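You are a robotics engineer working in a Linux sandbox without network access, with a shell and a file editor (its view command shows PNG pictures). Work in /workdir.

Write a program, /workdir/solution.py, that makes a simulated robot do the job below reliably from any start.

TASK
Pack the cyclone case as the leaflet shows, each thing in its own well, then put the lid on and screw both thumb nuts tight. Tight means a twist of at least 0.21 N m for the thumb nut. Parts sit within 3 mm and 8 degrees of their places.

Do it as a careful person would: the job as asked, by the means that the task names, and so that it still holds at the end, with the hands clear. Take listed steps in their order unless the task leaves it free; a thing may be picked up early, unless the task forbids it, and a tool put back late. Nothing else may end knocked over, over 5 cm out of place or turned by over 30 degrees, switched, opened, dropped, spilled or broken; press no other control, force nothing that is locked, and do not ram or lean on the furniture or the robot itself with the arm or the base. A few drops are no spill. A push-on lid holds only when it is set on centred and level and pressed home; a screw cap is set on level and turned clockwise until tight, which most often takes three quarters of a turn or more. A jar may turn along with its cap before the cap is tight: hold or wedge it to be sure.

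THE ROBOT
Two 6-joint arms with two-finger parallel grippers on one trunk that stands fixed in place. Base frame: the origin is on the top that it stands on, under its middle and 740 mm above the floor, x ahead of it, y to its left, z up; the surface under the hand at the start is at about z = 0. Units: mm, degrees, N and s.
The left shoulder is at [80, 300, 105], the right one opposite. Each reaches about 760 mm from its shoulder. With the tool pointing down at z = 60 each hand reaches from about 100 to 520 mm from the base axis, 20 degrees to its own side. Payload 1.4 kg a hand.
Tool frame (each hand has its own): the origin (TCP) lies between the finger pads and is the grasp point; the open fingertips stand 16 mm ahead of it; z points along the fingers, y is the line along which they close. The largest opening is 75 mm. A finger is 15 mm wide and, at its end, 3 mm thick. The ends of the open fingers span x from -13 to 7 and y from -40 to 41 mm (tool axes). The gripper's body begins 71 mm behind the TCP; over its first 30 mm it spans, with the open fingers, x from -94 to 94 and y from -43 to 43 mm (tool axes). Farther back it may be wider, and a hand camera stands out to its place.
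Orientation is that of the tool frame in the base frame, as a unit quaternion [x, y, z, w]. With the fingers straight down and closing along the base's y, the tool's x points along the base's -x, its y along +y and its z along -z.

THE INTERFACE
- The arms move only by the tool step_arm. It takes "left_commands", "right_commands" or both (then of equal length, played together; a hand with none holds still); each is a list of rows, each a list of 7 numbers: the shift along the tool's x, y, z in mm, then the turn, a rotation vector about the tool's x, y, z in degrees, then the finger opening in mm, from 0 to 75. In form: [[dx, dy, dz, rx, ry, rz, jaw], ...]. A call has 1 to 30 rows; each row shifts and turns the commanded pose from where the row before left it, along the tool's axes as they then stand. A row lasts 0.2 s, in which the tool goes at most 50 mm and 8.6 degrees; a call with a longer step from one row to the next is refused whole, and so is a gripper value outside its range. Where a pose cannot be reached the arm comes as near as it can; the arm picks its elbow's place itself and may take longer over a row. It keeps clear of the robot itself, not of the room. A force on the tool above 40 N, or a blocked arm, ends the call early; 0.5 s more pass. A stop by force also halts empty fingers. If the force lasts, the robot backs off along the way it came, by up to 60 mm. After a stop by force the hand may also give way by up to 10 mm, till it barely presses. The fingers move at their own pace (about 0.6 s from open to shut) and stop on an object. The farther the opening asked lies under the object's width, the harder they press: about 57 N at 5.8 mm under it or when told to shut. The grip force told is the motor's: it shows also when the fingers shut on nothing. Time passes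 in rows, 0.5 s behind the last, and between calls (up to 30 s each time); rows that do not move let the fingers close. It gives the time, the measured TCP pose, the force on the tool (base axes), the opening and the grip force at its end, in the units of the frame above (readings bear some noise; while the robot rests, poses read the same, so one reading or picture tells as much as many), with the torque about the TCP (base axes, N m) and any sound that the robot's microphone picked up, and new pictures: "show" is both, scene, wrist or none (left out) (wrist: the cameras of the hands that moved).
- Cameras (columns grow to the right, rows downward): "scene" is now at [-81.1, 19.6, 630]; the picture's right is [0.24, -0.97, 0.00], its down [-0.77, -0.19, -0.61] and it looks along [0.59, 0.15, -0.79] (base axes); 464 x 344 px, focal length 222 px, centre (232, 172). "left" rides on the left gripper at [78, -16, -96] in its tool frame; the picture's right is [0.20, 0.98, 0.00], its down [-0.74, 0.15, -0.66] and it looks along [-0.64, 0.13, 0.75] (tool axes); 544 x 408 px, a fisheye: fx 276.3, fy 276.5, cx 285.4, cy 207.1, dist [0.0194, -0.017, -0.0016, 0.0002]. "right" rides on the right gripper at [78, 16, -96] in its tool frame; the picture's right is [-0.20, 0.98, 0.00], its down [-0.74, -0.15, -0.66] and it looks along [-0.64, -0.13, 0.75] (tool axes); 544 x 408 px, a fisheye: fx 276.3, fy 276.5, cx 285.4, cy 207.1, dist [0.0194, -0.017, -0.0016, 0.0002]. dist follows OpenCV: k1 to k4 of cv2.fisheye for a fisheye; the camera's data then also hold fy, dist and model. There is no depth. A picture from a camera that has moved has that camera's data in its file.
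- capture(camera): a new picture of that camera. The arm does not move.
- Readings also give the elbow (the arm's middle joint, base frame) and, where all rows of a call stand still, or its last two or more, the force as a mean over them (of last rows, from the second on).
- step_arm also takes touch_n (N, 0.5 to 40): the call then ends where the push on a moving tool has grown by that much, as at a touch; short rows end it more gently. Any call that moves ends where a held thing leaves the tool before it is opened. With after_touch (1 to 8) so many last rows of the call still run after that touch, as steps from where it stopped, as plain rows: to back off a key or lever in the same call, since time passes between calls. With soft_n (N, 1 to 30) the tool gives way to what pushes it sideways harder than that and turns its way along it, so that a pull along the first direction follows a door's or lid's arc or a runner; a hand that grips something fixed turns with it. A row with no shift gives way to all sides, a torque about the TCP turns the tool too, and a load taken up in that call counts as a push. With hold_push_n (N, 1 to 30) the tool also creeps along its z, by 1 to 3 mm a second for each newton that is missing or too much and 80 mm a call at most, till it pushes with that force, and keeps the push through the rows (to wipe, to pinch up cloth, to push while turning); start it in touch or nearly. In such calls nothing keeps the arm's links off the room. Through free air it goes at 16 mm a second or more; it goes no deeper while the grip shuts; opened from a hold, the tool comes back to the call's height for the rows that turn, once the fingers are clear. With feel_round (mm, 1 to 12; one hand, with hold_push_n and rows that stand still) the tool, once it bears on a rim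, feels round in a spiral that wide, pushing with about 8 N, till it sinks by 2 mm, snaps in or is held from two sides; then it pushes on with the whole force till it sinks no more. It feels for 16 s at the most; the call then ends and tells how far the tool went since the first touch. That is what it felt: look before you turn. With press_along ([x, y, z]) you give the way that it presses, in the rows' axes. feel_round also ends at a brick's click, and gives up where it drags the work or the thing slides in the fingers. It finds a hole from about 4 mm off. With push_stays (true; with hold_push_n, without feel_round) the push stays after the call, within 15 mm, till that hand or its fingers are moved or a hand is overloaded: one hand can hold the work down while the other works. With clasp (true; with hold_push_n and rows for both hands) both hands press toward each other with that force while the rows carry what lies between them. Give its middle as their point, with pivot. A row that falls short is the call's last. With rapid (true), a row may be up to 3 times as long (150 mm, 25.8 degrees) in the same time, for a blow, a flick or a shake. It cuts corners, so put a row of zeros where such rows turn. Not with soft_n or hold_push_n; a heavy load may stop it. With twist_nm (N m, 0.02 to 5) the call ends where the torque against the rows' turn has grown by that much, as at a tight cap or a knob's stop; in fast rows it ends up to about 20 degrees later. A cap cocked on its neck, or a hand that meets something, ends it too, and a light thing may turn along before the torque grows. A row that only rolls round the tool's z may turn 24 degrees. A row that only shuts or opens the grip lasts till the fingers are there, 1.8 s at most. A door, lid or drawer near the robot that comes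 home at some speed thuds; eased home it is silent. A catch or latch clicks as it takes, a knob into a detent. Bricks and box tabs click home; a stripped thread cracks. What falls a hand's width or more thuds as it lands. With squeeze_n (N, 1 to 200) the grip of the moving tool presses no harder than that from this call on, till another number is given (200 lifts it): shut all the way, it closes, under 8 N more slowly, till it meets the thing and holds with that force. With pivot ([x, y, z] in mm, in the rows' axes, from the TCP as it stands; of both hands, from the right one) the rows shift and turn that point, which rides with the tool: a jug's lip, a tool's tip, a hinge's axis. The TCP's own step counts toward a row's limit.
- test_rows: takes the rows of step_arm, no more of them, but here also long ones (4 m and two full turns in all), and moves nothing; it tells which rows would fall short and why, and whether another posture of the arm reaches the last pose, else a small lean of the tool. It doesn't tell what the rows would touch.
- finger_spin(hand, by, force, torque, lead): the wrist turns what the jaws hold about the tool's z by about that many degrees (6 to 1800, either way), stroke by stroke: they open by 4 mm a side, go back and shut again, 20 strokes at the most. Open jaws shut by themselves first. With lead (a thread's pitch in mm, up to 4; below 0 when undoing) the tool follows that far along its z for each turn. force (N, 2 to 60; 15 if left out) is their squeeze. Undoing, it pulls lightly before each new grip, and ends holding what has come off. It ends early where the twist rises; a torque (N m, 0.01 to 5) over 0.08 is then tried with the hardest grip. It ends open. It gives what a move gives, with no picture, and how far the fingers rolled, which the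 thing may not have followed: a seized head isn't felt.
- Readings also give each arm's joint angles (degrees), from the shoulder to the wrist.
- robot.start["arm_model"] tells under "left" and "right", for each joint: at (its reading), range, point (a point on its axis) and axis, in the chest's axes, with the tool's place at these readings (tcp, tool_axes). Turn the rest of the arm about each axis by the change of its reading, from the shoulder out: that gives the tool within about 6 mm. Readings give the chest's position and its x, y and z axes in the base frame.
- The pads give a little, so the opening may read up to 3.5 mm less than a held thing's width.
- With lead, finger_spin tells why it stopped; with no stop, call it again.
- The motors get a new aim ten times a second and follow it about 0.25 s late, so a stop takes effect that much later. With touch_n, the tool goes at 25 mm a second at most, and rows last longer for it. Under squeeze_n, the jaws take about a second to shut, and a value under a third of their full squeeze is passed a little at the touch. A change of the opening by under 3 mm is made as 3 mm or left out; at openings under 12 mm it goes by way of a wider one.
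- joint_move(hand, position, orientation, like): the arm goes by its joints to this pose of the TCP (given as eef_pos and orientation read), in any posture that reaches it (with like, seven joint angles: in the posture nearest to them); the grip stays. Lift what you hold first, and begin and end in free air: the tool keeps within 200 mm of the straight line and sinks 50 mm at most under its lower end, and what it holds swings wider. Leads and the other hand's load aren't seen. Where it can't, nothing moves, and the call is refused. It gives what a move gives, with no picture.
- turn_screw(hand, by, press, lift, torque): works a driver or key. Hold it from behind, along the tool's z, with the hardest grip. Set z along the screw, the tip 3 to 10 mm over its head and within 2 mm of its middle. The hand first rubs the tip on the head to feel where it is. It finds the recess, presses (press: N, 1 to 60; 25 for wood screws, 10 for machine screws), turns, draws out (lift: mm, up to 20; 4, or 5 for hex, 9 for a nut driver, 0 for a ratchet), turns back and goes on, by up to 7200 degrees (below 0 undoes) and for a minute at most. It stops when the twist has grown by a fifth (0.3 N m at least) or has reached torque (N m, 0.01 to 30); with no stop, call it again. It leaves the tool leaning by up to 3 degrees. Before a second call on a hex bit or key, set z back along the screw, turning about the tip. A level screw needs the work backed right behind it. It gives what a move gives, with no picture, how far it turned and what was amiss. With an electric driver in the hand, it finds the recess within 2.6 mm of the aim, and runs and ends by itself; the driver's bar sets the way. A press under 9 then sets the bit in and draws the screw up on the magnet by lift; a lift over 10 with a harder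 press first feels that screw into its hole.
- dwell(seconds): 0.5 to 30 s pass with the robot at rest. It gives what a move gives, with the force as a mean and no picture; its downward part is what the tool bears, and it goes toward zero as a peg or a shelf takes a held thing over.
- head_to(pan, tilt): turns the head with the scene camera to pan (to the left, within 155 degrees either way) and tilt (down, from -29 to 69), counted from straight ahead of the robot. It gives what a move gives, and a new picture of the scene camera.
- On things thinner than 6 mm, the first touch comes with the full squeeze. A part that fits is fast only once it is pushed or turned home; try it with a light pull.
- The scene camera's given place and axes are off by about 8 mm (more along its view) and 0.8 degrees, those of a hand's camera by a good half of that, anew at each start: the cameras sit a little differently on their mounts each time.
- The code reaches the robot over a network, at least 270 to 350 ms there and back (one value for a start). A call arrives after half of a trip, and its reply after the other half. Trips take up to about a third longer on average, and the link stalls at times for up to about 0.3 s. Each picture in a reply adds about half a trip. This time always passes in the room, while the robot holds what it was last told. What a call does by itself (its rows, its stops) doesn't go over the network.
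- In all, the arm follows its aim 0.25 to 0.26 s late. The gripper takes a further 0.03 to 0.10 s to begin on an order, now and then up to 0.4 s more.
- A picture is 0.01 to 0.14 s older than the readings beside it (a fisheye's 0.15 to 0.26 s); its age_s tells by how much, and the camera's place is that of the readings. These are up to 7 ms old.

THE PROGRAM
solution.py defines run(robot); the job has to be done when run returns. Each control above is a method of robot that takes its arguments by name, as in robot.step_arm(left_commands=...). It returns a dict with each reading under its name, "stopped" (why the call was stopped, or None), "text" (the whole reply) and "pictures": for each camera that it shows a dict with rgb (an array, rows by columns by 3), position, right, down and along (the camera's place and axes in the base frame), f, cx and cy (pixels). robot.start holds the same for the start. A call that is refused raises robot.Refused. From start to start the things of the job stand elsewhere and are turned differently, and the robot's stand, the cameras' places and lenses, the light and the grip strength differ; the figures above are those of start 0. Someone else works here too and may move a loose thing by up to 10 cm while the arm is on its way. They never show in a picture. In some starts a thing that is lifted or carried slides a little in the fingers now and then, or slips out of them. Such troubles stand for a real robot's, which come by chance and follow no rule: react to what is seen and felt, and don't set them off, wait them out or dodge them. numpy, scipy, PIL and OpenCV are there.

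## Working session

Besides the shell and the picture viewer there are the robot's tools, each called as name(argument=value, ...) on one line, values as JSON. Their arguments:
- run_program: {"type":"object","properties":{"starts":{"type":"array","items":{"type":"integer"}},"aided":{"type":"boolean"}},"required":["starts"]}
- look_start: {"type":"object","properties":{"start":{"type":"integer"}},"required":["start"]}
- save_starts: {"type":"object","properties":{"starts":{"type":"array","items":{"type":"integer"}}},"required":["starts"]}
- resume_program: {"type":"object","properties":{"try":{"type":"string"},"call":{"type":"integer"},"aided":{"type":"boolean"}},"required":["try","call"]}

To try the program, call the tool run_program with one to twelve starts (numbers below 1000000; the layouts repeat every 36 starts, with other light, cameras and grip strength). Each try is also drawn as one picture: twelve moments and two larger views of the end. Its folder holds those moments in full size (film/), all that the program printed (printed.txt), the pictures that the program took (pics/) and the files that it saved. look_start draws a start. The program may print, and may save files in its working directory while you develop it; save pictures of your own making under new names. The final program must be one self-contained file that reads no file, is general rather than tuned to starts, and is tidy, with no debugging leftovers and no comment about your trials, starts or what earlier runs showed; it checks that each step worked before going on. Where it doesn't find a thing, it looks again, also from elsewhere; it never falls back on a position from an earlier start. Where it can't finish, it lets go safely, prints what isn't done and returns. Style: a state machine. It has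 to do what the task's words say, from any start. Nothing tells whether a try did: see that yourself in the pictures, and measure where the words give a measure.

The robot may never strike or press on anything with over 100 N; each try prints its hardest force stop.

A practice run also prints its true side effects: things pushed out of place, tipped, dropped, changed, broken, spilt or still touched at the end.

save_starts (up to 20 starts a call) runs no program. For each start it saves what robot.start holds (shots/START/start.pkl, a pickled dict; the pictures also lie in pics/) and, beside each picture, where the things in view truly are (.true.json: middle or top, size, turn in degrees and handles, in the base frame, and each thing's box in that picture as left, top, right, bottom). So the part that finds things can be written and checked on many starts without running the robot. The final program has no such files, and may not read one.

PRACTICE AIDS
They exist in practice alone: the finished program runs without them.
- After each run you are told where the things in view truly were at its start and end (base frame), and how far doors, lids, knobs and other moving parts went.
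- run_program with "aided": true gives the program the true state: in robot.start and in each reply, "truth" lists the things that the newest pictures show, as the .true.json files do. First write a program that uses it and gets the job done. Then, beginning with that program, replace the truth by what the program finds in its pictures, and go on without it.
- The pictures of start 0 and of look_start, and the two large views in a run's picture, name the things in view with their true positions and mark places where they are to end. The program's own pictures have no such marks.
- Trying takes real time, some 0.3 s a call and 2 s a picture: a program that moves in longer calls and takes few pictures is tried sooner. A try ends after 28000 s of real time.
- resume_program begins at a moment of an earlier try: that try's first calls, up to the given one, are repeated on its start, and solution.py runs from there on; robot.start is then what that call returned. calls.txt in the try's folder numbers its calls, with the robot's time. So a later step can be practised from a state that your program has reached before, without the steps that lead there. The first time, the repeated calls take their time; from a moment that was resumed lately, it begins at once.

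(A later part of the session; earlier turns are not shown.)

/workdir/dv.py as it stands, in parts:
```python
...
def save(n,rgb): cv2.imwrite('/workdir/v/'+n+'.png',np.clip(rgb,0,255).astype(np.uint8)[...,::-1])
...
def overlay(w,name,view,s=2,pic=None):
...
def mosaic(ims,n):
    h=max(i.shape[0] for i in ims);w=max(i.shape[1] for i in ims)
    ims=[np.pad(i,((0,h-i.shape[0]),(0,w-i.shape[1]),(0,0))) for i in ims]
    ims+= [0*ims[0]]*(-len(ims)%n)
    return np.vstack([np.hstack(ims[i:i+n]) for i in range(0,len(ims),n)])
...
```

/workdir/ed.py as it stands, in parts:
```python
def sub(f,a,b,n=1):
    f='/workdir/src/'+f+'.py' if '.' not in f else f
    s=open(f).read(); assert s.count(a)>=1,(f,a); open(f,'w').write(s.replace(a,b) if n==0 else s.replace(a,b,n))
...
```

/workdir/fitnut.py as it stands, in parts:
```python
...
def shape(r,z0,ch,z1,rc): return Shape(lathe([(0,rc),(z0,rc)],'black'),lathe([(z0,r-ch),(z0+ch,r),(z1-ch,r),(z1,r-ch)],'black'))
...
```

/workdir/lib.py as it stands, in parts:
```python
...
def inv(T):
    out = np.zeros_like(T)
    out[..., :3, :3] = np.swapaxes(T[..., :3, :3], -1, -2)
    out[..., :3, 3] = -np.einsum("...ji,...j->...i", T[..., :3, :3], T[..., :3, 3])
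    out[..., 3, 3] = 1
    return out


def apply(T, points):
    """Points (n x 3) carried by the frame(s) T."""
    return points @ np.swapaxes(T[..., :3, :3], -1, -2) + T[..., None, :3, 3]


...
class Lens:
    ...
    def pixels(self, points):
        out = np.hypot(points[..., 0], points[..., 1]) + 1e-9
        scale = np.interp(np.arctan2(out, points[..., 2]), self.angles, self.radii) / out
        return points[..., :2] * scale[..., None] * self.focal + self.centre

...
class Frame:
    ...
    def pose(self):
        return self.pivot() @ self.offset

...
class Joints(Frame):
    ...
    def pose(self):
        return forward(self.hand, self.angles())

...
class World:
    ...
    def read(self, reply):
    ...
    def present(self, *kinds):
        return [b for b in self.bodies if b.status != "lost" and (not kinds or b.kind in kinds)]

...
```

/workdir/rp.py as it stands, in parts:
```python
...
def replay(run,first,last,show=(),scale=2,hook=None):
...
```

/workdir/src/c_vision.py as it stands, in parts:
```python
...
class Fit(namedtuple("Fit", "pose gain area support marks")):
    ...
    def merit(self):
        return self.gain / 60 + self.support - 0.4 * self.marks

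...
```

```bash
cd /workdir && cat build.sh && cat src/dev.py 2>/dev/null || cat dev.py; cat spy.py src/spy.py 2>/dev/null; cat x7.py src/x7.py 2>/dev/null; cat st.py; ls; ls src
```

```text
#!/bin/bash
# ./build.sh [extra files...]  -> lib.py always; solution.py = lib + extras when extras are given or "final"
cd /workdir
cat src/[a-e]_*.py > lib.py
if [ "$1" = final ]; then cp lib.py solution.py; elif [ -n "$1" ]; then cat lib.py "$@" > solution.py; fi
import sys, types, os, io, json
STOP_AT = RESUME = None
def _pid(o):
    if isinstance(o, Shape):
        for k, v in SHAPES.items():
            if v is o: return ('shape', k)
        for k, v in enumerate(FINGERS):
            if v is o: return ('finger', k)
    if isinstance(o, Spy): return ('robot', 0)
    if isinstance(o, type) and globals().get(o.__name__) is o and o.__module__ == __name__: return ('class', o.__name__)
def dump(job, path):
    with open(path, 'wb') as f:
        p = pickle.Pickler(f, 2); p.persistent_id = _pid
        def red(o): return (getattr, (o.__self__, o.__func__.__name__))
        p.dispatch_table = {types.MethodType: red}
        d = dict(job.__dict__); d['state'] = job.state.__name__; p.dump(d)
def load(path, robot):
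    u = pickle.Unpickler(open(path, 'rb'))
    u.persistent_load = lambda k: {'shape': SHAPES.get, 'finger': lambda i: FINGERS[i], 'robot': lambda _: robot, 'class': globals().get}[k[0]](k[1])
    job = Dev.__new__(Dev); job.__dict__.update(u.load()); job.state = getattr(job, job.state); return job
def F(v, n=1): return '[' + ' '.join('%.*f' % (n, x) for x in np.ravel(v)) + ']'
class Dev(Job):
    def say(s, *a): log('[%d %.0f]' % (s.robot.n, s.robot.last['t'] if hasattr(s.robot, 'last') else 0), *a)
    def true(s, b):
        c = [t for t in s.robot.truth or [] if NAME.get(t['name']) == b.kind]
        return min(c, key=lambda t: norm(np.array(t['centre']) - b.middle())) if c else None
    def cmp(s, b):
        c = s.true(s.world.case)
        if c: s.C = tpose(c)
        t = s.true(b); f = b.fit; o = '%s %s ' % (b.kind, b.status) + ('fit %.1f %.0f/%d ' % (f.gain / f.area, f.support, f.marks) if f else 'unseen ')
        if not t or not hasattr(s, 'C'): return o
        e = apply(inv(s.world.case.pose()), b.middle()[None])[0]; tt = apply(inv(s.C), np.array([t['centre']]))[0]
        return o + 'err %s tilt %.0f/%s' % (F(e - tt), between(b.pose()[:3, 2], Z), t['tilt'])
    def look(s, kinds=()):
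        t = time.process_time(); before = set(s.world.present()); v = super().look(kinds); now = set(s.world.present())
        s.say('   look', s.cmp(s.plan.body) if s.plan and s.state.__name__ not in ('survey', 'inspect') else '', *['+' + b.kind + F(b.middle(), 0) for b in now - before], *['-' + b.kind for b in before - now])
        return v
    def lower(s, height, *a, **k):
        r = super().lower(height, *a, **k)
        if s.plan.seat: s.say('   lower %.0f foot' % height, F(s.foot()), 'tilt %.1f' % between(s.plan.body.pose()[:3, 2], Z), 'F', F(s.arm.reading('contact_force'), 0))
        return r
    def shut(s, *a):
        super().shut(*a); s.robot.torques = []
    def tighten(s):
        r = super().tighten(); t = s.true(s.plan.body); s.say('   torques', s.robot.torques, t and t['yaw']); return r
    def reach(s, goal, *a, **k):
        r = super().reach(goal, *a, **k)
        if s.state.__name__ == 'approach': s.say('   reach', F(s.arm.miss(goal)))
        return r
    def step(s):
        name = s.state.__name__
        if name not in ('survey', 'grip', 'sink', 'lift', 'screw'): dump(s, 'ck_%04d_%s.pkl' % (s.robot.n, name))
        t = time.process_time(); n = sum(s.setbacks.values())
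        try: s.state = s.state()
        except (Setback, s.robot.Refused) as e:
            s.say('SETBACK', name, repr(e)[:200]); s.setbacks[s.plan and s.plan.body] += 1; s.state = s.recover
        p = s.plan; more = ''
        if name == 'choose' and p and s.state == s.approach:
            more = '%s %s cost %.0f lean %.0f open %.0f at %s -> %s' % (p.body.kind, p.pick.hand, p.cost, between((p.pick.pose @ p.pick.hold)[:3, 2], -Z), p.pick.opening, F(p.body.middle(), 0), p.seat[1:3] if p.seat else 'table' + F(place(p.goal), 0))
        if name == 'survey' and s.state == s.choose: more = ' | '.join(s.cmp(b) for b in s.world.present() if s.true(b) and 0)
        if name == 'screw': more = '%s %s %s' % (F(p.stroke, 0), s.robot.twisted, s.true(p.body) and [s.true(p.body)[k] for k in ('foot_top_z', 'yaw')])
        if name == 'grip': more = s.arm.reading('width')
        s.say(name, '>', s.state and s.state.__name__, more, 'cpu %.0f' % (time.process_time() - t))
        if STOP_AT and STOP_AT(s): s.state = None
def run(robot):
    rb = Spy(robot)
    try:
        ck = RESUME and robot.start['t'] > 1 and __import__('glob').glob('/workdir/runs/%s*/ck_%04d_%s.pkl' % RESUME)[0]
        if ck:
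            job = load(ck, rb); rb.n = int(os.path.basename(ck)[3:7]); open('base.txt', 'w').write(str(rb.n))
        else: job = Dev(rb)
        job.run()
        print('packed', len(job.packed), 'tight', dict(job.turned).values(), 'setbacks', sum(job.setbacks.values()), 'calls', rb.n)
    except Exception: log(traceback.format_exc()); print(traceback.format_exc()[-600:])


# ---- dev only
import pickle, time, traceback
np.set_printoptions(precision=2, suppress=True, linewidth=170)
NAME = {'cyclone case': 'case', 'large battery': 'battery', 'tablet tube': 'tube', 'antiseptic flask': 'flask', 'pocket radio': 'radio', 'pocket torch': 'torch', 'flat sardine tin': 'tin', 'storm candle': 'candle', 'storm matchbox': 'matchbox', 'bandage roll': 'bandage', 'orange lid': 'lid', 'thumb nut': 'nut'}
def tpose(t): return shift(t['centre'][0], t['centre'][1], t['foot_top_z'][0]) @ turn(2, t['yaw'])
class Spy:
    def __init__(s, robot):
        s.rb = robot; s.start = robot.start; s.Refused = robot.Refused; s.f = open('calls.pkl', 'wb'); s.n = 0; s.keep('start', {}, robot.start); s.truth = robot.start.get('truth'); s.last = robot.start; s.torques = []; s.twisted = None
    def keep(s, name, k, r):
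        r = dict(r); r['pictures'] = {c: {a: b for a, b in p.items() if a != 'rgb'} for c, p in r.get('pictures', {}).items()}
        pickle.dump((name, k, r), s.f); s.f.flush()
    def __getattr__(s, name):
        def call(**k):
            r = getattr(s.rb, name)(**k); s.n += 1; s.keep(name, k, r); s.truth = r.get('truth'); s.last = r
            h = 'left' if 'left_commands' in k else 'right'
            if 'twist_nm' in k: s.twisted = r[h + '_moment'], r[h + '_contact_force'], bool(r['stopped'])
            if len(k.get(h + '_commands', ())) == 3: s.torques.append(r[h + '_moment'][2])
            if r.get('sound') or 'sound' in r['text']: log('      SOUND', r.get('sound'), [l for l in r['text'].split('\n') if 'sound' in l])
            return r
        return call
LOG = None
def log(*a):
    global LOG
    LOG = LOG or open('log.txt', 'w'); print(*a, file=LOG, flush=True)
STOP_AT=lambda j: j.robot.n>1000 or sum(j.setbacks.values())>22
import re,glob,sys,numpy as np,collections
np.set_printoptions(precision=2,suppress=True,linewidth=200)
R=[];per=collections.defaultdict(list)
for f in sorted(glob.glob('runs/%s_*/log.txt'%sys.argv[1])):
    kind=None;n=0;pre=err=None
    for l in open(f):
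        m=re.search(r'look (\w+) held fit.*?err \[(.*?)\]',l)
        if m: kind=m[1];err=np.array(m[2].split(),float)
        m=re.search(r'lower (\d+) foot \[(.*?)\]',l)
        if m:
            h=int(m[1]);ft=np.array(m[2].split(),float)
            if h in(45,47): pre=ft
            elif h==28 and pre is not None: n+=1;R.append((kind,f[5:16],n,*pre,*ft,*err[:2]));pre=None
        if 'fit > ' in l and n: per[kind].append(n if 'recover' not in l else -n);n=0
for k,v in per.items(): print(k,v)
A=np.array([r[2:] for r in R],float);ok=A[:,6]<36
print('first pecks',(A[:,0]==1).sum(),'ok',ok[A[:,0]==1].mean())
print('err sd',A[A[:,0]==1,7:9].std(0),'mean',A[A[:,0]==1,7:9].mean(0))
for k in per:
    i=np.array([r[0]==k for r in R])&(A[:,0]==1);print(k,'err mean',A[i,7:9].mean(0),'sd',A[i,7:9].std(0))
t=np.hypot(*(A[:,1:3]-A[:,7:9]).T)
for lo,hi in((0,.6),(.6,1),(1,1.5),(1.5,2),(2,9)): i=(t>=lo)&(t<hi);print(lo,hi,i.sum(),ok[i].mean().round(2))
ba0.pkl
ba0.py
ba1.py
build.sh
cal0.py
cal1.py
col.py
col2.py
col3.py
col_018.pkl
colours.pkl
conv.py
crops.py
crops0.py
dev.py
droop.pkl
droop.py
droop2.py
dv.py
e1.py
ed.py
ex1.py
ex_lib.py
fake.py
fitlid.py
fitnut.py
fitp.py
kin0.py
lag.py
lag2.py
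layouts.py
lib.py
noise.py
old
params.pkl
pics
replay.py
rp.py
rr.py
runs
shots
solution.py
spy.py
src
st.py
start0
t.py
t1.py
tdet.py
tdet2.py
tplan.py
track.pkl
train.py
tscene.py
v
vis0.py
vv.py
x1.py
x2.py
x3.py
x4.py
x5.py
x6.py
x7.py
a_geom.py
b_colours.py
b_model.py
b_zkit.py
c_vision.py
d_move.py
d_plan.py
e_job.py
```

```bash
cd /workdir && for d in runs/025_*; do echo $d; grep -h "SETBACK\|SOUND" $d/log.txt | cut -c1-130 | awk '{k=$0; sub(/^\[[0-9]+ [0-9]+\] /,"",k); c[k]++; if(c[k]==1){o[++n]=k; f[k]=$1}} END{for(i=1;i<=n;i++) print "  ", f[o[i]], c[o[i]], o[i]}' | head -12; done; cat src/b_model.py
```

```text
runs/025_start10
   [142 1 SETBACK grip Setback('the fingers shut to 26.2 mm on the flask')
   [202 4 SETBACK fit Setback("the radio doesn't go into its seat")
runs/025_start3
runs/025_start4
   [59 2 SETBACK approach Setback("the battery doesn't show clearly")
   [180 1 SETBACK release Setback("the radio doesn't sit in its seat")
   [235 1 SETBACK release Setback("the torch doesn't sit in its seat")
runs/025_start5
   [151 2 SETBACK approach Setback("the flask doesn't show clearly")
   [270 1 SETBACK release Setback("the torch doesn't sit in its seat")
runs/025_start6
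   [72 1 SETBACK lift Setback('stopped in row 4 (left hand): the held thing left the tool; the commanded pose is now the measured 
   [199 2 SETBACK approach Setback("the flask doesn't show clearly")
   [216 2 SETBACK approach Setback("the hand didn't get to the flask")
   [460 2 SETBACK approach Setback("the matchbox doesn't show clearly")
runs/025_start7
   [131 1 SETBACK approach Setback("the hand didn't get to the tube")
runs/025_start8
   [117 2 SETBACK fit Setback("the battery doesn't go into its seat")
   [253 1 SETBACK release Setback("the radio doesn't sit in its seat")
runs/025_start9
   [88 1 SETBACK lift Setback('stopped in row 4 (right hand): the held thing left the tool; the commanded pose is now the measured
   [138 1 SETBACK lift Setback('stopped in row 4 (left hand): the held thing left the tool; the commanded pose is now the measured
# ---------------------------------------------------------------- shapes

PAINT = {name: i for i, name in enumerate(COLOURS)}
TABLE, UNKNOWN = PAINT["table"], len(PAINT)


class Solid:
    """The convex hull of some points; paints maps a face's direction to another paint."""

    def __init__(self, points, paint, paints=(), bulky=True):
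        self.points, self.bulky = np.asarray(points, float), bulky
        hull = ConvexHull(self.points)
        planes, face = np.unique(hull.equations.round(4) + 0.0, axis=0, return_inverse=True)
        self.normal, self.offset = planes[:, :3], planes[:, 3]
        self.paint = np.full(len(planes), PAINT.get(paint, UNKNOWN))
        for direction, other in paints:
            self.paint[self.normal @ direction > 0.95] = PAINT[other]
        edges = np.array([[*np.delete(corners, k), face[i], face[j]]
                          for i, corners in enumerate(hull.simplices)
                          for k, j in enumerate(hull.neighbors[i]) if face[i] < face[j]])
        self.ends, self.sides = self.points[edges[:, :2]], edges[:, 2:]
        self.sharp = between(*self.normal[self.sides.T]) > 40
        self.triangles, self.face = self.points[hull.simplices], face
        self.middle = (self.points.min(0) + self.points.max(0)) / 2
        self.radius = norm(self.points - self.middle).max()

    def moved(self, T):
        other = copy(self)
        other.points, other.ends, other.triangles = (apply(T, a) for a in (self.points, self.ends, self.triangles))
        other.middle, other.normal = apply(T, self.middle[None])[0], self.normal @ T[:3, :3].T
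        other.offset = self.offset - other.normal @ place(T)
        return other

    def hit(self, origin, rays):
        """Distance along each ray (inf for a miss) and the face that it meets."""
        slope = rays @ self.normal.T
        slope[slope == 0] = 1e-9
        t = -(self.normal @ origin + self.offset) / slope
        enter = np.where(slope < 0, t, -np.inf)
        face, near = enter.argmax(1), enter.max(1)
        return np.where((near > 0) & (near <= np.where(slope > 0, t, np.inf).min(1)), near, np.inf), face

    def distance(self, points):
        """A lower bound of the points' distance from the solid; below zero inside."""
        return (points @ self.normal.T + self.offset).max(-1)


def block(x, y, z, paint, paints=(), bulky=True):
    return Solid([(a, b, c) for a in x for b in y for c in z], paint, paints, bulky)


def lathe(profile, paint, at=np.eye(4), top=None, sides=24, bulky=True):
    """A solid turned about z from (height, radius) pairs."""
    a = (np.arange(sides) + 0.5) * 2 * np.pi / sides
    grow = 2 / (1 + np.cos(np.pi / sides))
    points = np.array([(grow * r * np.cos(t), grow * r * np.sin(t), z) for z, r in profile for t in a])
    return Solid(apply(at, points), paint, [(at[:3, 2], top)] if top else [], bulky)


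def rounded(half_x, half_y, height, radius, bevel, paint):
    """A standing block whose edges along y are rounded, and the others bevelled."""
    a = np.radians(np.arange(0, 91, 22.5))
    return Solid([(sx * (half_x - radius + (radius - cut) * np.cos(t)), sy * (half_y - bevel + cut),
                   height / 2 + sz * (height / 2 - radius + (radius - cut) * np.sin(t)))
                  for sx in (-1, 1) for sy in (-1, 1) for sz in (-1, 1) for cut in (0, bevel) for t in a], paint)


def pm(half, middle=0.0):
    return middle - half, middle + half


def rays_near(middle, radius, origin, rays):
    """Indices of the rays that pass through a sphere."""
    to = middle - origin
    gap = to @ to - radius ** 2
    return np.flatnonzero(rays @ to > np.sqrt(gap)) if gap > 0 else np.arange(len(rays))


class Shape:
    """Solids in one frame, with samples of their painted surface."""

    def __init__(self, *solids):
        self.solids = solids
        corners = np.vstack([s.points for s in solids])
        self.low, self.high = corners.min(0), corners.max(0)
        self.middle = (self.low + self.high) / 2
        self.radius = norm(corners - self.middle).max()
        self.box = np.stack(np.meshgrid(*zip(self.low, self.high)), -1).reshape(-1, 3)
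        self.skins = {}

    def skin(self, count):
        """About so many surface samples: points, normals, paints and the area of each."""
        if count not in self.skins:
            triangles = np.vstack([s.triangles for s in self.solids])
            normal = np.vstack([s.normal[s.face] for s in self.solids])
            paint = np.concatenate([s.paint[s.face] for s in self.solids])
            area = norm(np.cross(triangles[:, 1] - triangles[:, 0], triangles[:, 2] - triangles[:, 0])) / 2
            i = np.arange(count) + 0.5
            k = np.searchsorted(np.cumsum(area), i * area.sum() / count)
            u, v = np.sqrt(i * 0.7548777 % 1), i * 0.5698403 % 1
            points = np.einsum("nk,nkj->nj", np.c_[1 - u, u * v, u * (1 - v)], triangles[k])
            bare = np.min([s.distance(points + 0.03 * normal[k]) for s in self.solids], 0) > 0
            self.skins[count] = points[bare], normal[k][bare], paint[k][bare], area.sum() / count
        return self.skins[count]

    def hit(self, origin, rays):
        depth, paint = np.full(len(rays), np.inf), np.full(len(rays), UNKNOWN)
        for solid in self.solids:
            i = rays_near(solid.middle, solid.radius, origin, rays)
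            if len(i):
                t, face = solid.hit(origin, rays[i])
                nearer = t < depth[i]
                depth[i[nearer]], paint[i[nearer]] = t[nearer], solid.paint[face[nearer]]
        return depth, paint

    def distance(self, points):
        return np.min([s.distance(points) for s in self.solids if s.bulky], 0)

    def outline(self, eye, spacing):
        """Points and directions on the edges that may show from the eye, spaced by an angle."""
        ends = []
        for s in self.solids:
            front = (s.normal @ eye + s.offset > 0)[s.sides]
            shown = (front[:, 0] != front[:, 1]) | (s.sharp & front[:, 0])
            ends.append(s.ends[shown & (s.paint[s.sides[:, 0]] != UNKNOWN)])
        a, b = np.vstack(ends).transpose(1, 0, 2)
        run = np.r_[0, np.cumsum(np.radians(between(a - eye, b - eye)))]
        at = np.arange(spacing / 2, run[-1], spacing)
        k = np.searchsorted(run, at) - 1
        return a[k] + (b - a)[k] * ((at - run[k]) / np.diff(run)[k])[:, None], unit(b - a)[k]
```

```bash
cd /workdir && python st.py 025 | cut -c1-200; cat rp.py rr.py | head -70; grep -n "radio" runs/025_start10/log.txt | head -12 | cut -c1-170
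```

```text
battery [1, 1, 1, 1, 1, 1, 1, 1, 1, 1, 1, 1, 1, 1, 1, 1, 1, 1, 6, 1, 1, 2, 1, 1, 2, 2, -6, -6, 1, 1, 1, 2, 1]
tube [1, 1, 1, 1, 1, 2, 1]
flask [1, 1, 1, 1, 4, 1, 1]
radio [-6, -6, -6, -6, 5, 1, 1, 1, 1, 1, 4, 2]
torch [1, 1, 1, 1, 1, 1]
tin [1, 1, 6, 1, 3, 1, 1, 2]
candle [1, 5, 2, 1, 1, 1, 1, 1, 6, 1, 1, 6]
bandage [1, 1, 1, 3]
matchbox [3, 2, 3, 1]
first pecks 93 ok 0.7096774193548387
err sd [0.65 0.43] mean [ 0.24 -0.01]
battery err mean [0.04 0.08] sd [0.43 0.38]
tube err mean [ 0.27 -0.1 ] sd [0.76 0.19]
flask err mean [0.29 0.  ] sd [0.24 0.33]
radio err mean [0.19 0.16] sd [0.53 0.39]
torch err mean [0.25 0.07] sd [0.22 0.3 ]
tin err mean [ 0.21 -0.04] sd [0.63 0.47]
candle err mean [ 0.9  -0.22] sd [1.09 0.56]
bandage err mean [ 0.23 -0.17] sd [0.31 0.29]
matchbox err mean [-0.08 -0.45] sd [0.26 0.56]
0 0.6 28 0.57
0.6 1 32 0.41
1 1.5 40 0.65
1.5 2 33 0.67
2 9 40 0.2
"""python rp.py RUN first last [show,...]: feeds the recorded replies first+1..last to the checkpointed world (current code)."""
import os,sys
os.environ['OPENBLAS_NUM_THREADS']='1'
exec(open('/workdir/lib.py').read()+open('/workdir/spy.py').read()+open('/workdir/dev.py').read())
import glob,dv
def log(*a): print(*a)
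def recorded(run):
    C=dv.calls(run);files=sorted(glob.glob(run+'/pics/*.png'),key=lambda f:int(os.path.basename(f).split('_')[0]));q={c:[f for f in files if f.endswith(c+'.png')] for c in('left','right','scene')}
    for n,k,r in C:
        for c,p in r['pictures'].items(): p['file']=q[c].pop(0)
    return C
def with_rgb(r):
    for p in r['pictures'].values(): p['rgb']=cv2.imread(p['file'])[...,::-1]
    return r
class Out(Exception): pass
class Tape(Spy):
    class Refused(Exception): pass
    def __init__(s,run,n,last):
        s.C=recorded(run);s.base=int(open(run+'/base.txt').read()) if os.path.exists(run+'/base.txt') else 0
        s.n=n;s.end=last;s.torques=[];s.twisted=None;s.start=s.last=with_rgb(s.C[n-s.base][2]);s.truth=s.last.get('truth')
    def __getattr__(s,name):
        def call(**k):
            while True:
                s.n+=1
                if s.n>s.end or s.n-s.base>=len(s.C): raise Out
                n,kk,r=s.C[s.n-s.base]
                if 'show' in k and 'show' not in kk: s.job.world.read(r);continue
                if 'show' in kk and 'show' not in k: s.n-=1;r=s.last
                break
            s.last=with_rgb(r);s.truth=r.get('truth');return r
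        return call
def replay(run,first,last,show=(),scale=2,hook=None):
    ck=sorted(glob.glob(run+'/ck_%04d_*'%first),key=os.path.getmtime)[0] if first else None
    rb=Tape(run,first,last);job=load(ck,rb) if ck else Dev(rb);rb.job=job;ims=[];globals()['dump']=lambda *a:None
    plain=World.observe
    def observe(w,name,pic,*a,**k):
        v=plain(w,name,pic,*a,**k)
        if rb.n in show: ims.append(dv.overlay(w,name,v,scale,pic['rgb']))
        if hook: hook(job,rb.n,name,v)
        return v
    World.observe=observe
    try: job.run()
    except Out: pass
    World.observe=plain
    if ims: dv.save('o',dv.mosaic(ims,2 if scale>1 else 4))
    return job
if __name__=='__main__' and len(sys.argv)>3 and sys.argv[0]=='rp.py':
    replay(glob.glob('runs/'+sys.argv[1]+'*')[0],int(sys.argv[2]),int(sys.argv[3]),eval(sys.argv[4]+',') if len(sys.argv)>4 else (),int(sys.argv[5]) if len(sys.argv)>5 else 2)
import sys
exec(open('rp.py').read())
_rate=View.rate
def rate(s,shape,pose,o,b):
    f=_rate(s,shape,pose,o,b)
    if shape is SHAPES[sys.argv[4]]: print('     rate',F(place(pose)),'tilt %.1f'%between(pose[:3,2],Z),'gain %.1f area %.0f sup %.0f/%d merit %.0f'%(f.gain/max(f.area,1),f.area,f.support,f.marks,f.merit))
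    return f
View.rate=rate
_rev=World.review
ims=[]
def review(w,name,view,chosen):
    if any(b.kind==sys.argv[4] for b in chosen): ims.append(dv.overlay(w,name,view,2,np.uint8(view.rgb)))
    return _rev(w,name,view,chosen)
World.review=review
replay(glob.glob('runs/'+sys.argv[1])[0],int(sys.argv[2]),int(sys.argv[3]))
dv.save('o',dv.mosaic(ims[-4:],min(2,len(ims))))
3:[10 28]    look  +radio[173 58 32]
160:[164 360] choose > approach radio left cost 5 lean 0 open 50 at [175 56 32] -> (-58, 21) cpu 4
161:[166 369]    look radio loose fit 3.1 116/139 err [-0.2 0.2 1.0] tilt 0/0
163:[168 372]    look radio loose fit 2.8 132/164 err [-0.2 0.2 1.0] tilt 0/0
167:[172 378]    look radio held fit 2.9 105/151 err [0.2 -0.2 1.3] tilt 0/0
169:[174 384]    look radio held fit 3.0 97/143 err [-0.4 0.2 2.5] tilt 4/4
172:[176 387]    look radio held fit 2.9 99/140 err [-0.3 0.4 2.2] tilt 0/1
176:[180 392]    look radio held fit 2.8 99/137 err [-0.5 -0.0 1.8] tilt 1/1
180:[184 396]    look radio held fit 2.9 100/140 err [0.4 0.4 1.6] tilt 0/1
183:[188 417]    look radio held fit 3.0 98/137 err [0.3 0.4 1.7] tilt 1/2
187:[193 423]    look radio held fit 2.9 99/137 err [-0.3 0.2 1.6] tilt 0/1
191:[198 428]    look radio held fit 2.9 98/136 err [-0.3 -0.0 1.6] tilt 0/1
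```

```bash
cd /workdir && cat dv.py vv.py | head -80; grep -n "radio" runs/025_start4/log.txt | head -12 | cut -c1-170; ls runs/025_start4/ck_01[6-8]*
```

```text
import os
os.environ['OPENBLAS_NUM_THREADS']='1'
import pickle, json, time, glob
from lib import *
import lib
np.set_printoptions(precision=2,suppress=True,linewidth=170)
NAME={'cyclone case':'case','large battery':'battery','tablet tube':'tube','antiseptic flask':'flask','pocket radio':'radio','pocket torch':'torch','flat sardine tin':'tin','storm candle':'candle','storm matchbox':'matchbox','bandage roll':'bandage','orange lid':'lid'}
def tpose(t): return shift(t['centre'][0],t['centre'][1],t['foot_top_z'][0])@turn(2,t['yaw'])
def save(n,rgb): cv2.imwrite('/workdir/v/'+n+'.png',np.clip(rgb,0,255).astype(np.uint8)[...,::-1])
def gam(im,g=0.7): return (255*(np.clip(im,0,255)/255.)**g).astype(np.uint8)
def overlay(w,name,view,s=2,pic=None):
    im=cv2.resize(gam(view.rgb if pic is None else pic),None,fx=s,fy=s,interpolation=cv2.INTER_CUBIC)
    into=inv(w.camera[name].pose())
    B,P=w.scenery(name)
    for b,(local,n,found) in zip(B,view.marks(P,len(B),2) if B else []):
        if not len(local): continue
        u=view.lens.pixels(apply(into@b.pose(),local))
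        for p,f in zip(u,found):
            c=(255,0,0) if not np.isfinite(f[0]) else (0,255,0) if norm(p-f)<0.7 else (255,255,0)
            cv2.circle(im,tuple(np.int32((p+.5)*s*16-8)),16+4*s,c,-1,cv2.LINE_AA,4)
        if hasattr(b,'kind'): cv2.putText(im,b.kind,tuple(np.int32(u.mean(0)*s)),0,.45,(255,255,255),1,cv2.LINE_AA)
    return im
def mosaic(ims,n):
    h=max(i.shape[0] for i in ims);w=max(i.shape[1] for i in ims)
    ims=[np.pad(i,((0,h-i.shape[0]),(0,w-i.shape[1]),(0,0))) for i in ims]
    ims+= [0*ims[0]]*(-len(ims)%n)
    return np.vstack([np.hstack(ims[i:i+n]) for i in range(0,len(ims),n)])
def startof(run):
    """start dict rebuilt from a run folder"""
    s=dict(pictures={})
    for c in('scene','left','right'):
        j=json.load(open(f'{run}/pics/000_{c}.json'));j['rgb']=cv2.imread(f'{run}/pics/000_{c}.png')[...,::-1];s['pictures'][c]=j
    return s
def lay_truth(w,things,sig=0.3):
    for t in things:
        if t['name'] in NAME and t['tilt']<2:
            b=w.add(NAME[t['name']],tpose(t));b.put(None,shift(*b.middle()),b.pose(),np.array([.02,.02,.3,sig,sig,.02]));b.true=t
            if b.kind=='case':
                l=w.add('leaflet',tpose(t)@shift(y=268))
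def logs(run):
    L=[e for e in pickle.load(open(run+'/log.pkl','rb'))]
    th={}
    for e in L:
        for t in e['r'].get('truth',[]): th[t['name'],tuple(np.round(np.array(t['centre'])/8))]=t
    s=dict(L[0]['r']);s['pictures']=startof(run)['pictures']
    return s,[e['r'] for e in L if e['r']['pictures']],list(th.values())
def calls(run):
    out=[];f=open(run+'/calls.pkl','rb')
    while True:
        try: out.append(pickle.load(f))
        except EOFError: return out
def data(run):
    """start, replies with pictures (rgb loaded), true things"""
    if os.path.exists(run+'/log.pkl'): return logs(run)
    C=calls(run);files=sorted(glob.glob(run+'/pics/*.png'));q={c:[f for f in files if f.endswith(c+'.png')] for c in('left','right','scene')}
    th={};R=[];last={}
    for n,k,r in C:
        for t in r.get('truth') or []: th[t['name'],tuple(np.round(np.array(t['centre'])/8))]=t
        for c,p in r['pictures'].items(): p['rgb']=cv2.imread(q[c].pop(0))[...,::-1]
        last={**last,**r}
        if r['pictures']: R.append(last)
    return R[0],R[1:],list(th.values())
RUNS=['runs/006_start9','runs/008_start111','runs/010_start0']+sorted(glob.glob('runs/011_*'))
"""python vv.py run:call ... : overlays at these calls (replayed from the nearest checkpoint)."""
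import sys
args=sys.argv[1:];exec(open('rp.py').read())
def log(*a): pass
ims=[]
for a in args:
    run,call=a.split(':');call=int(call);run=glob.glob('runs/'+run)[0]
    first=max([int(os.path.basename(f)[3:7]) for f in glob.glob(run+'/ck_*') if int(os.path.basename(f)[3:7])<call])
    def hook(job,n,name,v):
        if n==call: ims.append(dv.overlay(job.world,name,v,2 if len(args)<5 else 1,np.uint8(v.rgb)))
    replay(run,first,call,hook=hook)
dv.save('o',dv.mosaic(ims,2 if len(args)<5 else 3))
3:[10 32]    look  +radio[206 18 32] +tin[367 20 30] +battery[318 56 29] +bandage[427 61 26] +tube[475 468 33]
162:[160 371] choose > approach radio left cost 5 lean 0 open 50 at [205 15 32] -> (-58, 21) cpu 2
163:[163 384]    look radio loose fit 2.4 67/112 err [-0.3 -1.1 1.1] tilt 0/0
165:[165 387]    look radio loose fit 2.5 106/157 err [-0.3 -0.9 1.1] tilt 0/0
169:[169 394]    look radio held fit 2.0 78/149 err [-0.0 0.8 1.5] tilt 0/0
171:[172 405]    look radio held fit 2.9 98/141 err [0.3 0.8 1.8] tilt 0/1
174:[174 408]    look radio held fit 3.1 97/152 err [0.2 0.9 2.0] tilt 0/1
180:[180 417]    look radio loose fit 3.5 87/108 err [3.9 1.2 8.0] tilt 4/0
181:[180 417] SETBACK release Setback("the radio doesn't sit in its seat")
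183:[183 421]    look radio loose fit 3.4 90/111 err [3.7 0.9 7.8] tilt 4/0
185:[183 421] choose > approach radio left cost 12 lean 4 open 42 at [367 283 51] -> (-58, 21) cpu 3
186:[185 427]    look radio loose fit 3.3 74/105 err [3.7 0.8 7.8] tilt 4/0
runs/025_start4/ck_0160_approach.pkl
runs/025_start4/ck_0160_choose.pkl
runs/025_start4/ck_0169_carry.pkl
runs/025_start4/ck_0172_fit.pkl
runs/025_start4/ck_0177_release.pkl
runs/025_start4/ck_0180_recover.pkl
runs/025_start4/ck_0183_approach.pkl
runs/025_start4/ck_0183_choose.pkl
```

```bash
cd /workdir && cat > t.py <<'E'
import sys
exec(open('rp.py').read())
def log(*a): pass
ims=[]
for run,call in (('025_start4',165),('025_start4',180),('025_start10',168),('025_start8',244)):
    run='runs/'+run
    first=max([int(os.path.basename(f)[3:7]) for f in glob.glob(run+'/ck_*') if int(os.path.basename(f)[3:7])<call])
    def hook(job,n,name,v):
        if n==call:
            w=job.world;b=w.present('radio')[0]
            u=v.lens.pixels(apply(inv(v.camera)@b.pose(),b.shape.box));c=np.int32(np.clip(u.mean(0),(130,100),(414,308)))
            raw=cv2.resize(dv.gam(job.robot.last['pictures'][name]['rgb']),None,fx=3,fy=3,interpolation=cv2.INTER_CUBIC)
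            for im in raw,dv.overlay(w,name,v,3,job.robot.last['pictures'][name]['rgb']): ims.append(im[(c[1]-90)*3:(c[1]+90)*3,(c[0]-120)*3:(c[0]+120)*3])
    replay(run,first,call,hook=hook)
dv.save('o',dv.mosaic(ims,2));print(len(ims))
E
python t.py
```

```text
6
```

View /workdir/v/o.png

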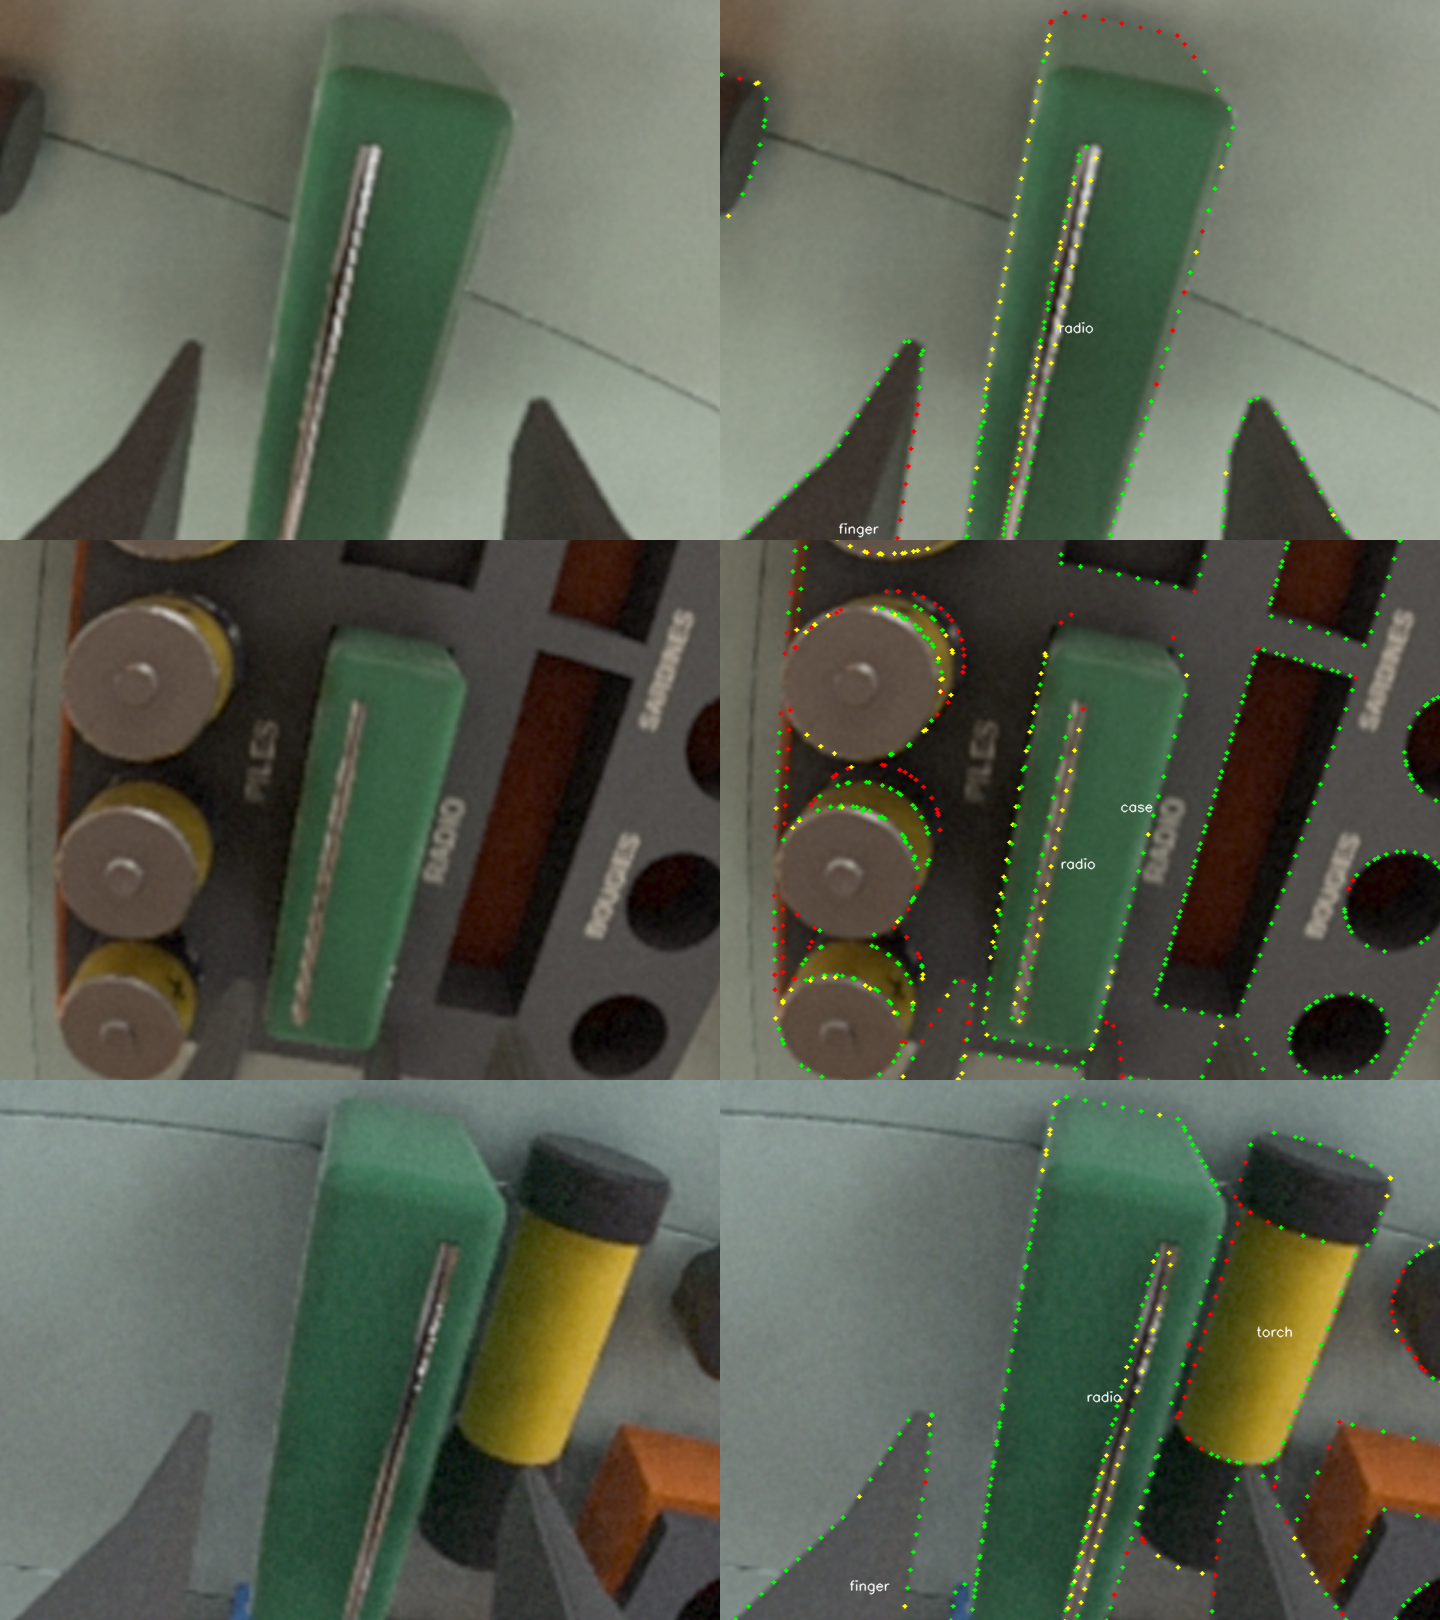

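```bash
cd /workdir && cp -r src old/src_ctx7 && cat ed.py && python rr.py 025_start8 238 246 radio | cut -c1-150 | head -24
cat > e1.py <<'E'
from ed import *
sub('src/c_vision.py','return self.gain / 60 + self.support - 0.4 * self.marks','return self.gain / max(60, np.sqrt(self.area)) + self.support - 0.4 * self.marks')
E
python e1.py && ./build.sh && echo ---- && python rr.py 025_start8 238 246 radio | cut -c1-150 | head -24; python rr.py 025_start4 177 180 radio | cut -c1-150 | head -24
```

```text
def sub(f,a,b,n=1):
    f='/workdir/src/'+f+'.py' if '.' not in f else f
    s=open(f).read(); assert s.count(a)>=1,(f,a); open(f,'w').write(s.replace(a,b) if n==0 else s.replace(a,b,n))
def span(f,a,b,new):
    f='/workdir/src/'+f+'.py' if '.' not in f else f
    s=open(f).read(); i=s.index(a); j=s.index(b,i) if b else len(s); open(f,'w').write(s[:i]+new+s[j:])
     rate [460.9 154.7 95.7] tilt 2.3 gain 2.7 area 11386 sup 88/160 merit 537
     rate [461.4 155.9 98.1] tilt 2.9 gain 2.6 area 11712 sup 92/147 merit 542
     rate [463.0 157.1 98.5] tilt 8.8 gain 2.7 area 11667 sup 77/121 merit 551
[240 511]    look radio held fit 2.7 88/160 err [0.5 -0.0 1.3] tilt 3/3
[240 511] carry > fit  cpu 1
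[241 513]    lower 47 foot [3.3 0.5 45.1] tilt 5.9 F [-5 1 0]
     rate [458.3 153.6 45.2] tilt 6.0 gain 2.9 area 11423 sup 95/157 merit 578
     rate [458.9 154.9 46.3] tilt 4.2 gain 2.9 area 11587 sup 97/154 merit 591
     rate [470.2 165.9 49.8] tilt 13.6 gain 2.6 area 12597 sup 28/100 merit 538
[242 514]    look radio held fit 2.9 95/157 err [0.5 -0.2 0.8] tilt 6/6 -torch
[244 517]    lower 45 foot [2.0 -1.7 45.3] tilt 5.6 F [-10 3 -5]
[244 517]    lower 28 foot [2.0 -1.7 45.3] tilt 5.6 F [-10 3 -5]
[244 517]    lower 47 foot [2.3 -1.7 43.1] tilt 5.7 F [-10 3 -5]
     rate [457.4 155.0 43.6] tilt 5.7 gain 2.8 area 11404 sup 90/146 merit 568
     rate [457.3 155.8 43.7] tilt 5.2 gain 2.9 area 11661 sup 106/156 merit 614
     rate [458.7 156.6 45.1] tilt 1.5 gain 2.9 area 11558 sup 94/142 merit 593
[245 518]    look radio held fit 2.9 106/156 err [-0.1 -0.2 1.0] tilt 5/6
----
     rate [460.9 154.7 95.7] tilt 2.3 gain 2.7 area 11386 sup 88/160 merit 312
     rate [461.4 155.9 98.1] tilt 2.9 gain 2.6 area 11712 sup 92/147 merit 315
     rate [463.0 157.1 98.5] tilt 8.8 gain 2.7 area 11667 sup 77/121 merit 319
[240 511]    look radio held fit 2.7 88/160 err [0.5 -0.0 1.3] tilt 3/3
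[240 511] carry > fit  cpu 1
[241 513]    lower 47 foot [3.3 0.5 45.1] tilt 5.9 F [-5 1 0]
     rate [458.3 153.6 45.2] tilt 6.0 gain 2.9 area 11423 sup 95/157 merit 339
     rate [458.9 154.9 46.3] tilt 4.2 gain 2.9 area 11587 sup 97/154 merit 345
     rate [470.2 165.9 49.8] tilt 13.6 gain 2.6 area 12597 sup 28/100 merit 282
[242 514]    look radio held fit 2.9 95/157 err [0.5 -0.2 0.8] tilt 6/6 -torch
[244 517]    lower 45 foot [2.0 -1.7 45.3] tilt 5.6 F [-10 3 -5]
[244 517]    lower 28 foot [2.0 -1.7 45.3] tilt 5.6 F [-10 3 -5]
[244 517]    lower 47 foot [2.3 -1.7 43.1] tilt 5.7 F [-10 3 -5]
     rate [457.4 155.0 43.6] tilt 5.7 gain 2.8 area 11404 sup 90/146 merit 333
     rate [457.3 155.8 43.7] tilt 5.2 gain 2.9 area 11661 sup 106/156 merit 361
     rate [458.7 156.6 45.1] tilt 1.5 gain 2.9 area 11558 sup 94/142 merit 347
[245 518]    look radio held fit 2.9 106/156 err [-0.1 -0.2 1.0] tilt 5/6
     rate [366.7 286.4 12.4] tilt 0.4 gain 3.7 area 5534 sup 58/89 merit 298
     rate [365.8 280.2 18.7] tilt 5.5 gain 3.5 area 6020 sup 82/102 merit 310
     rate [365.7 275.7 22.2] tilt 19.1 gain 3.2 area 6207 sup 60/92 merit 272
[180 417]    look radio loose fit 3.7 58/89 err [-0.3 1.0 1.3] tilt 0/0
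[180 417] release > choose  cpu 0
[180 417] choose > approach torch left cost 16 lean 0 open 47 at [196 137 14] -> (56, 21) cpu 1
```

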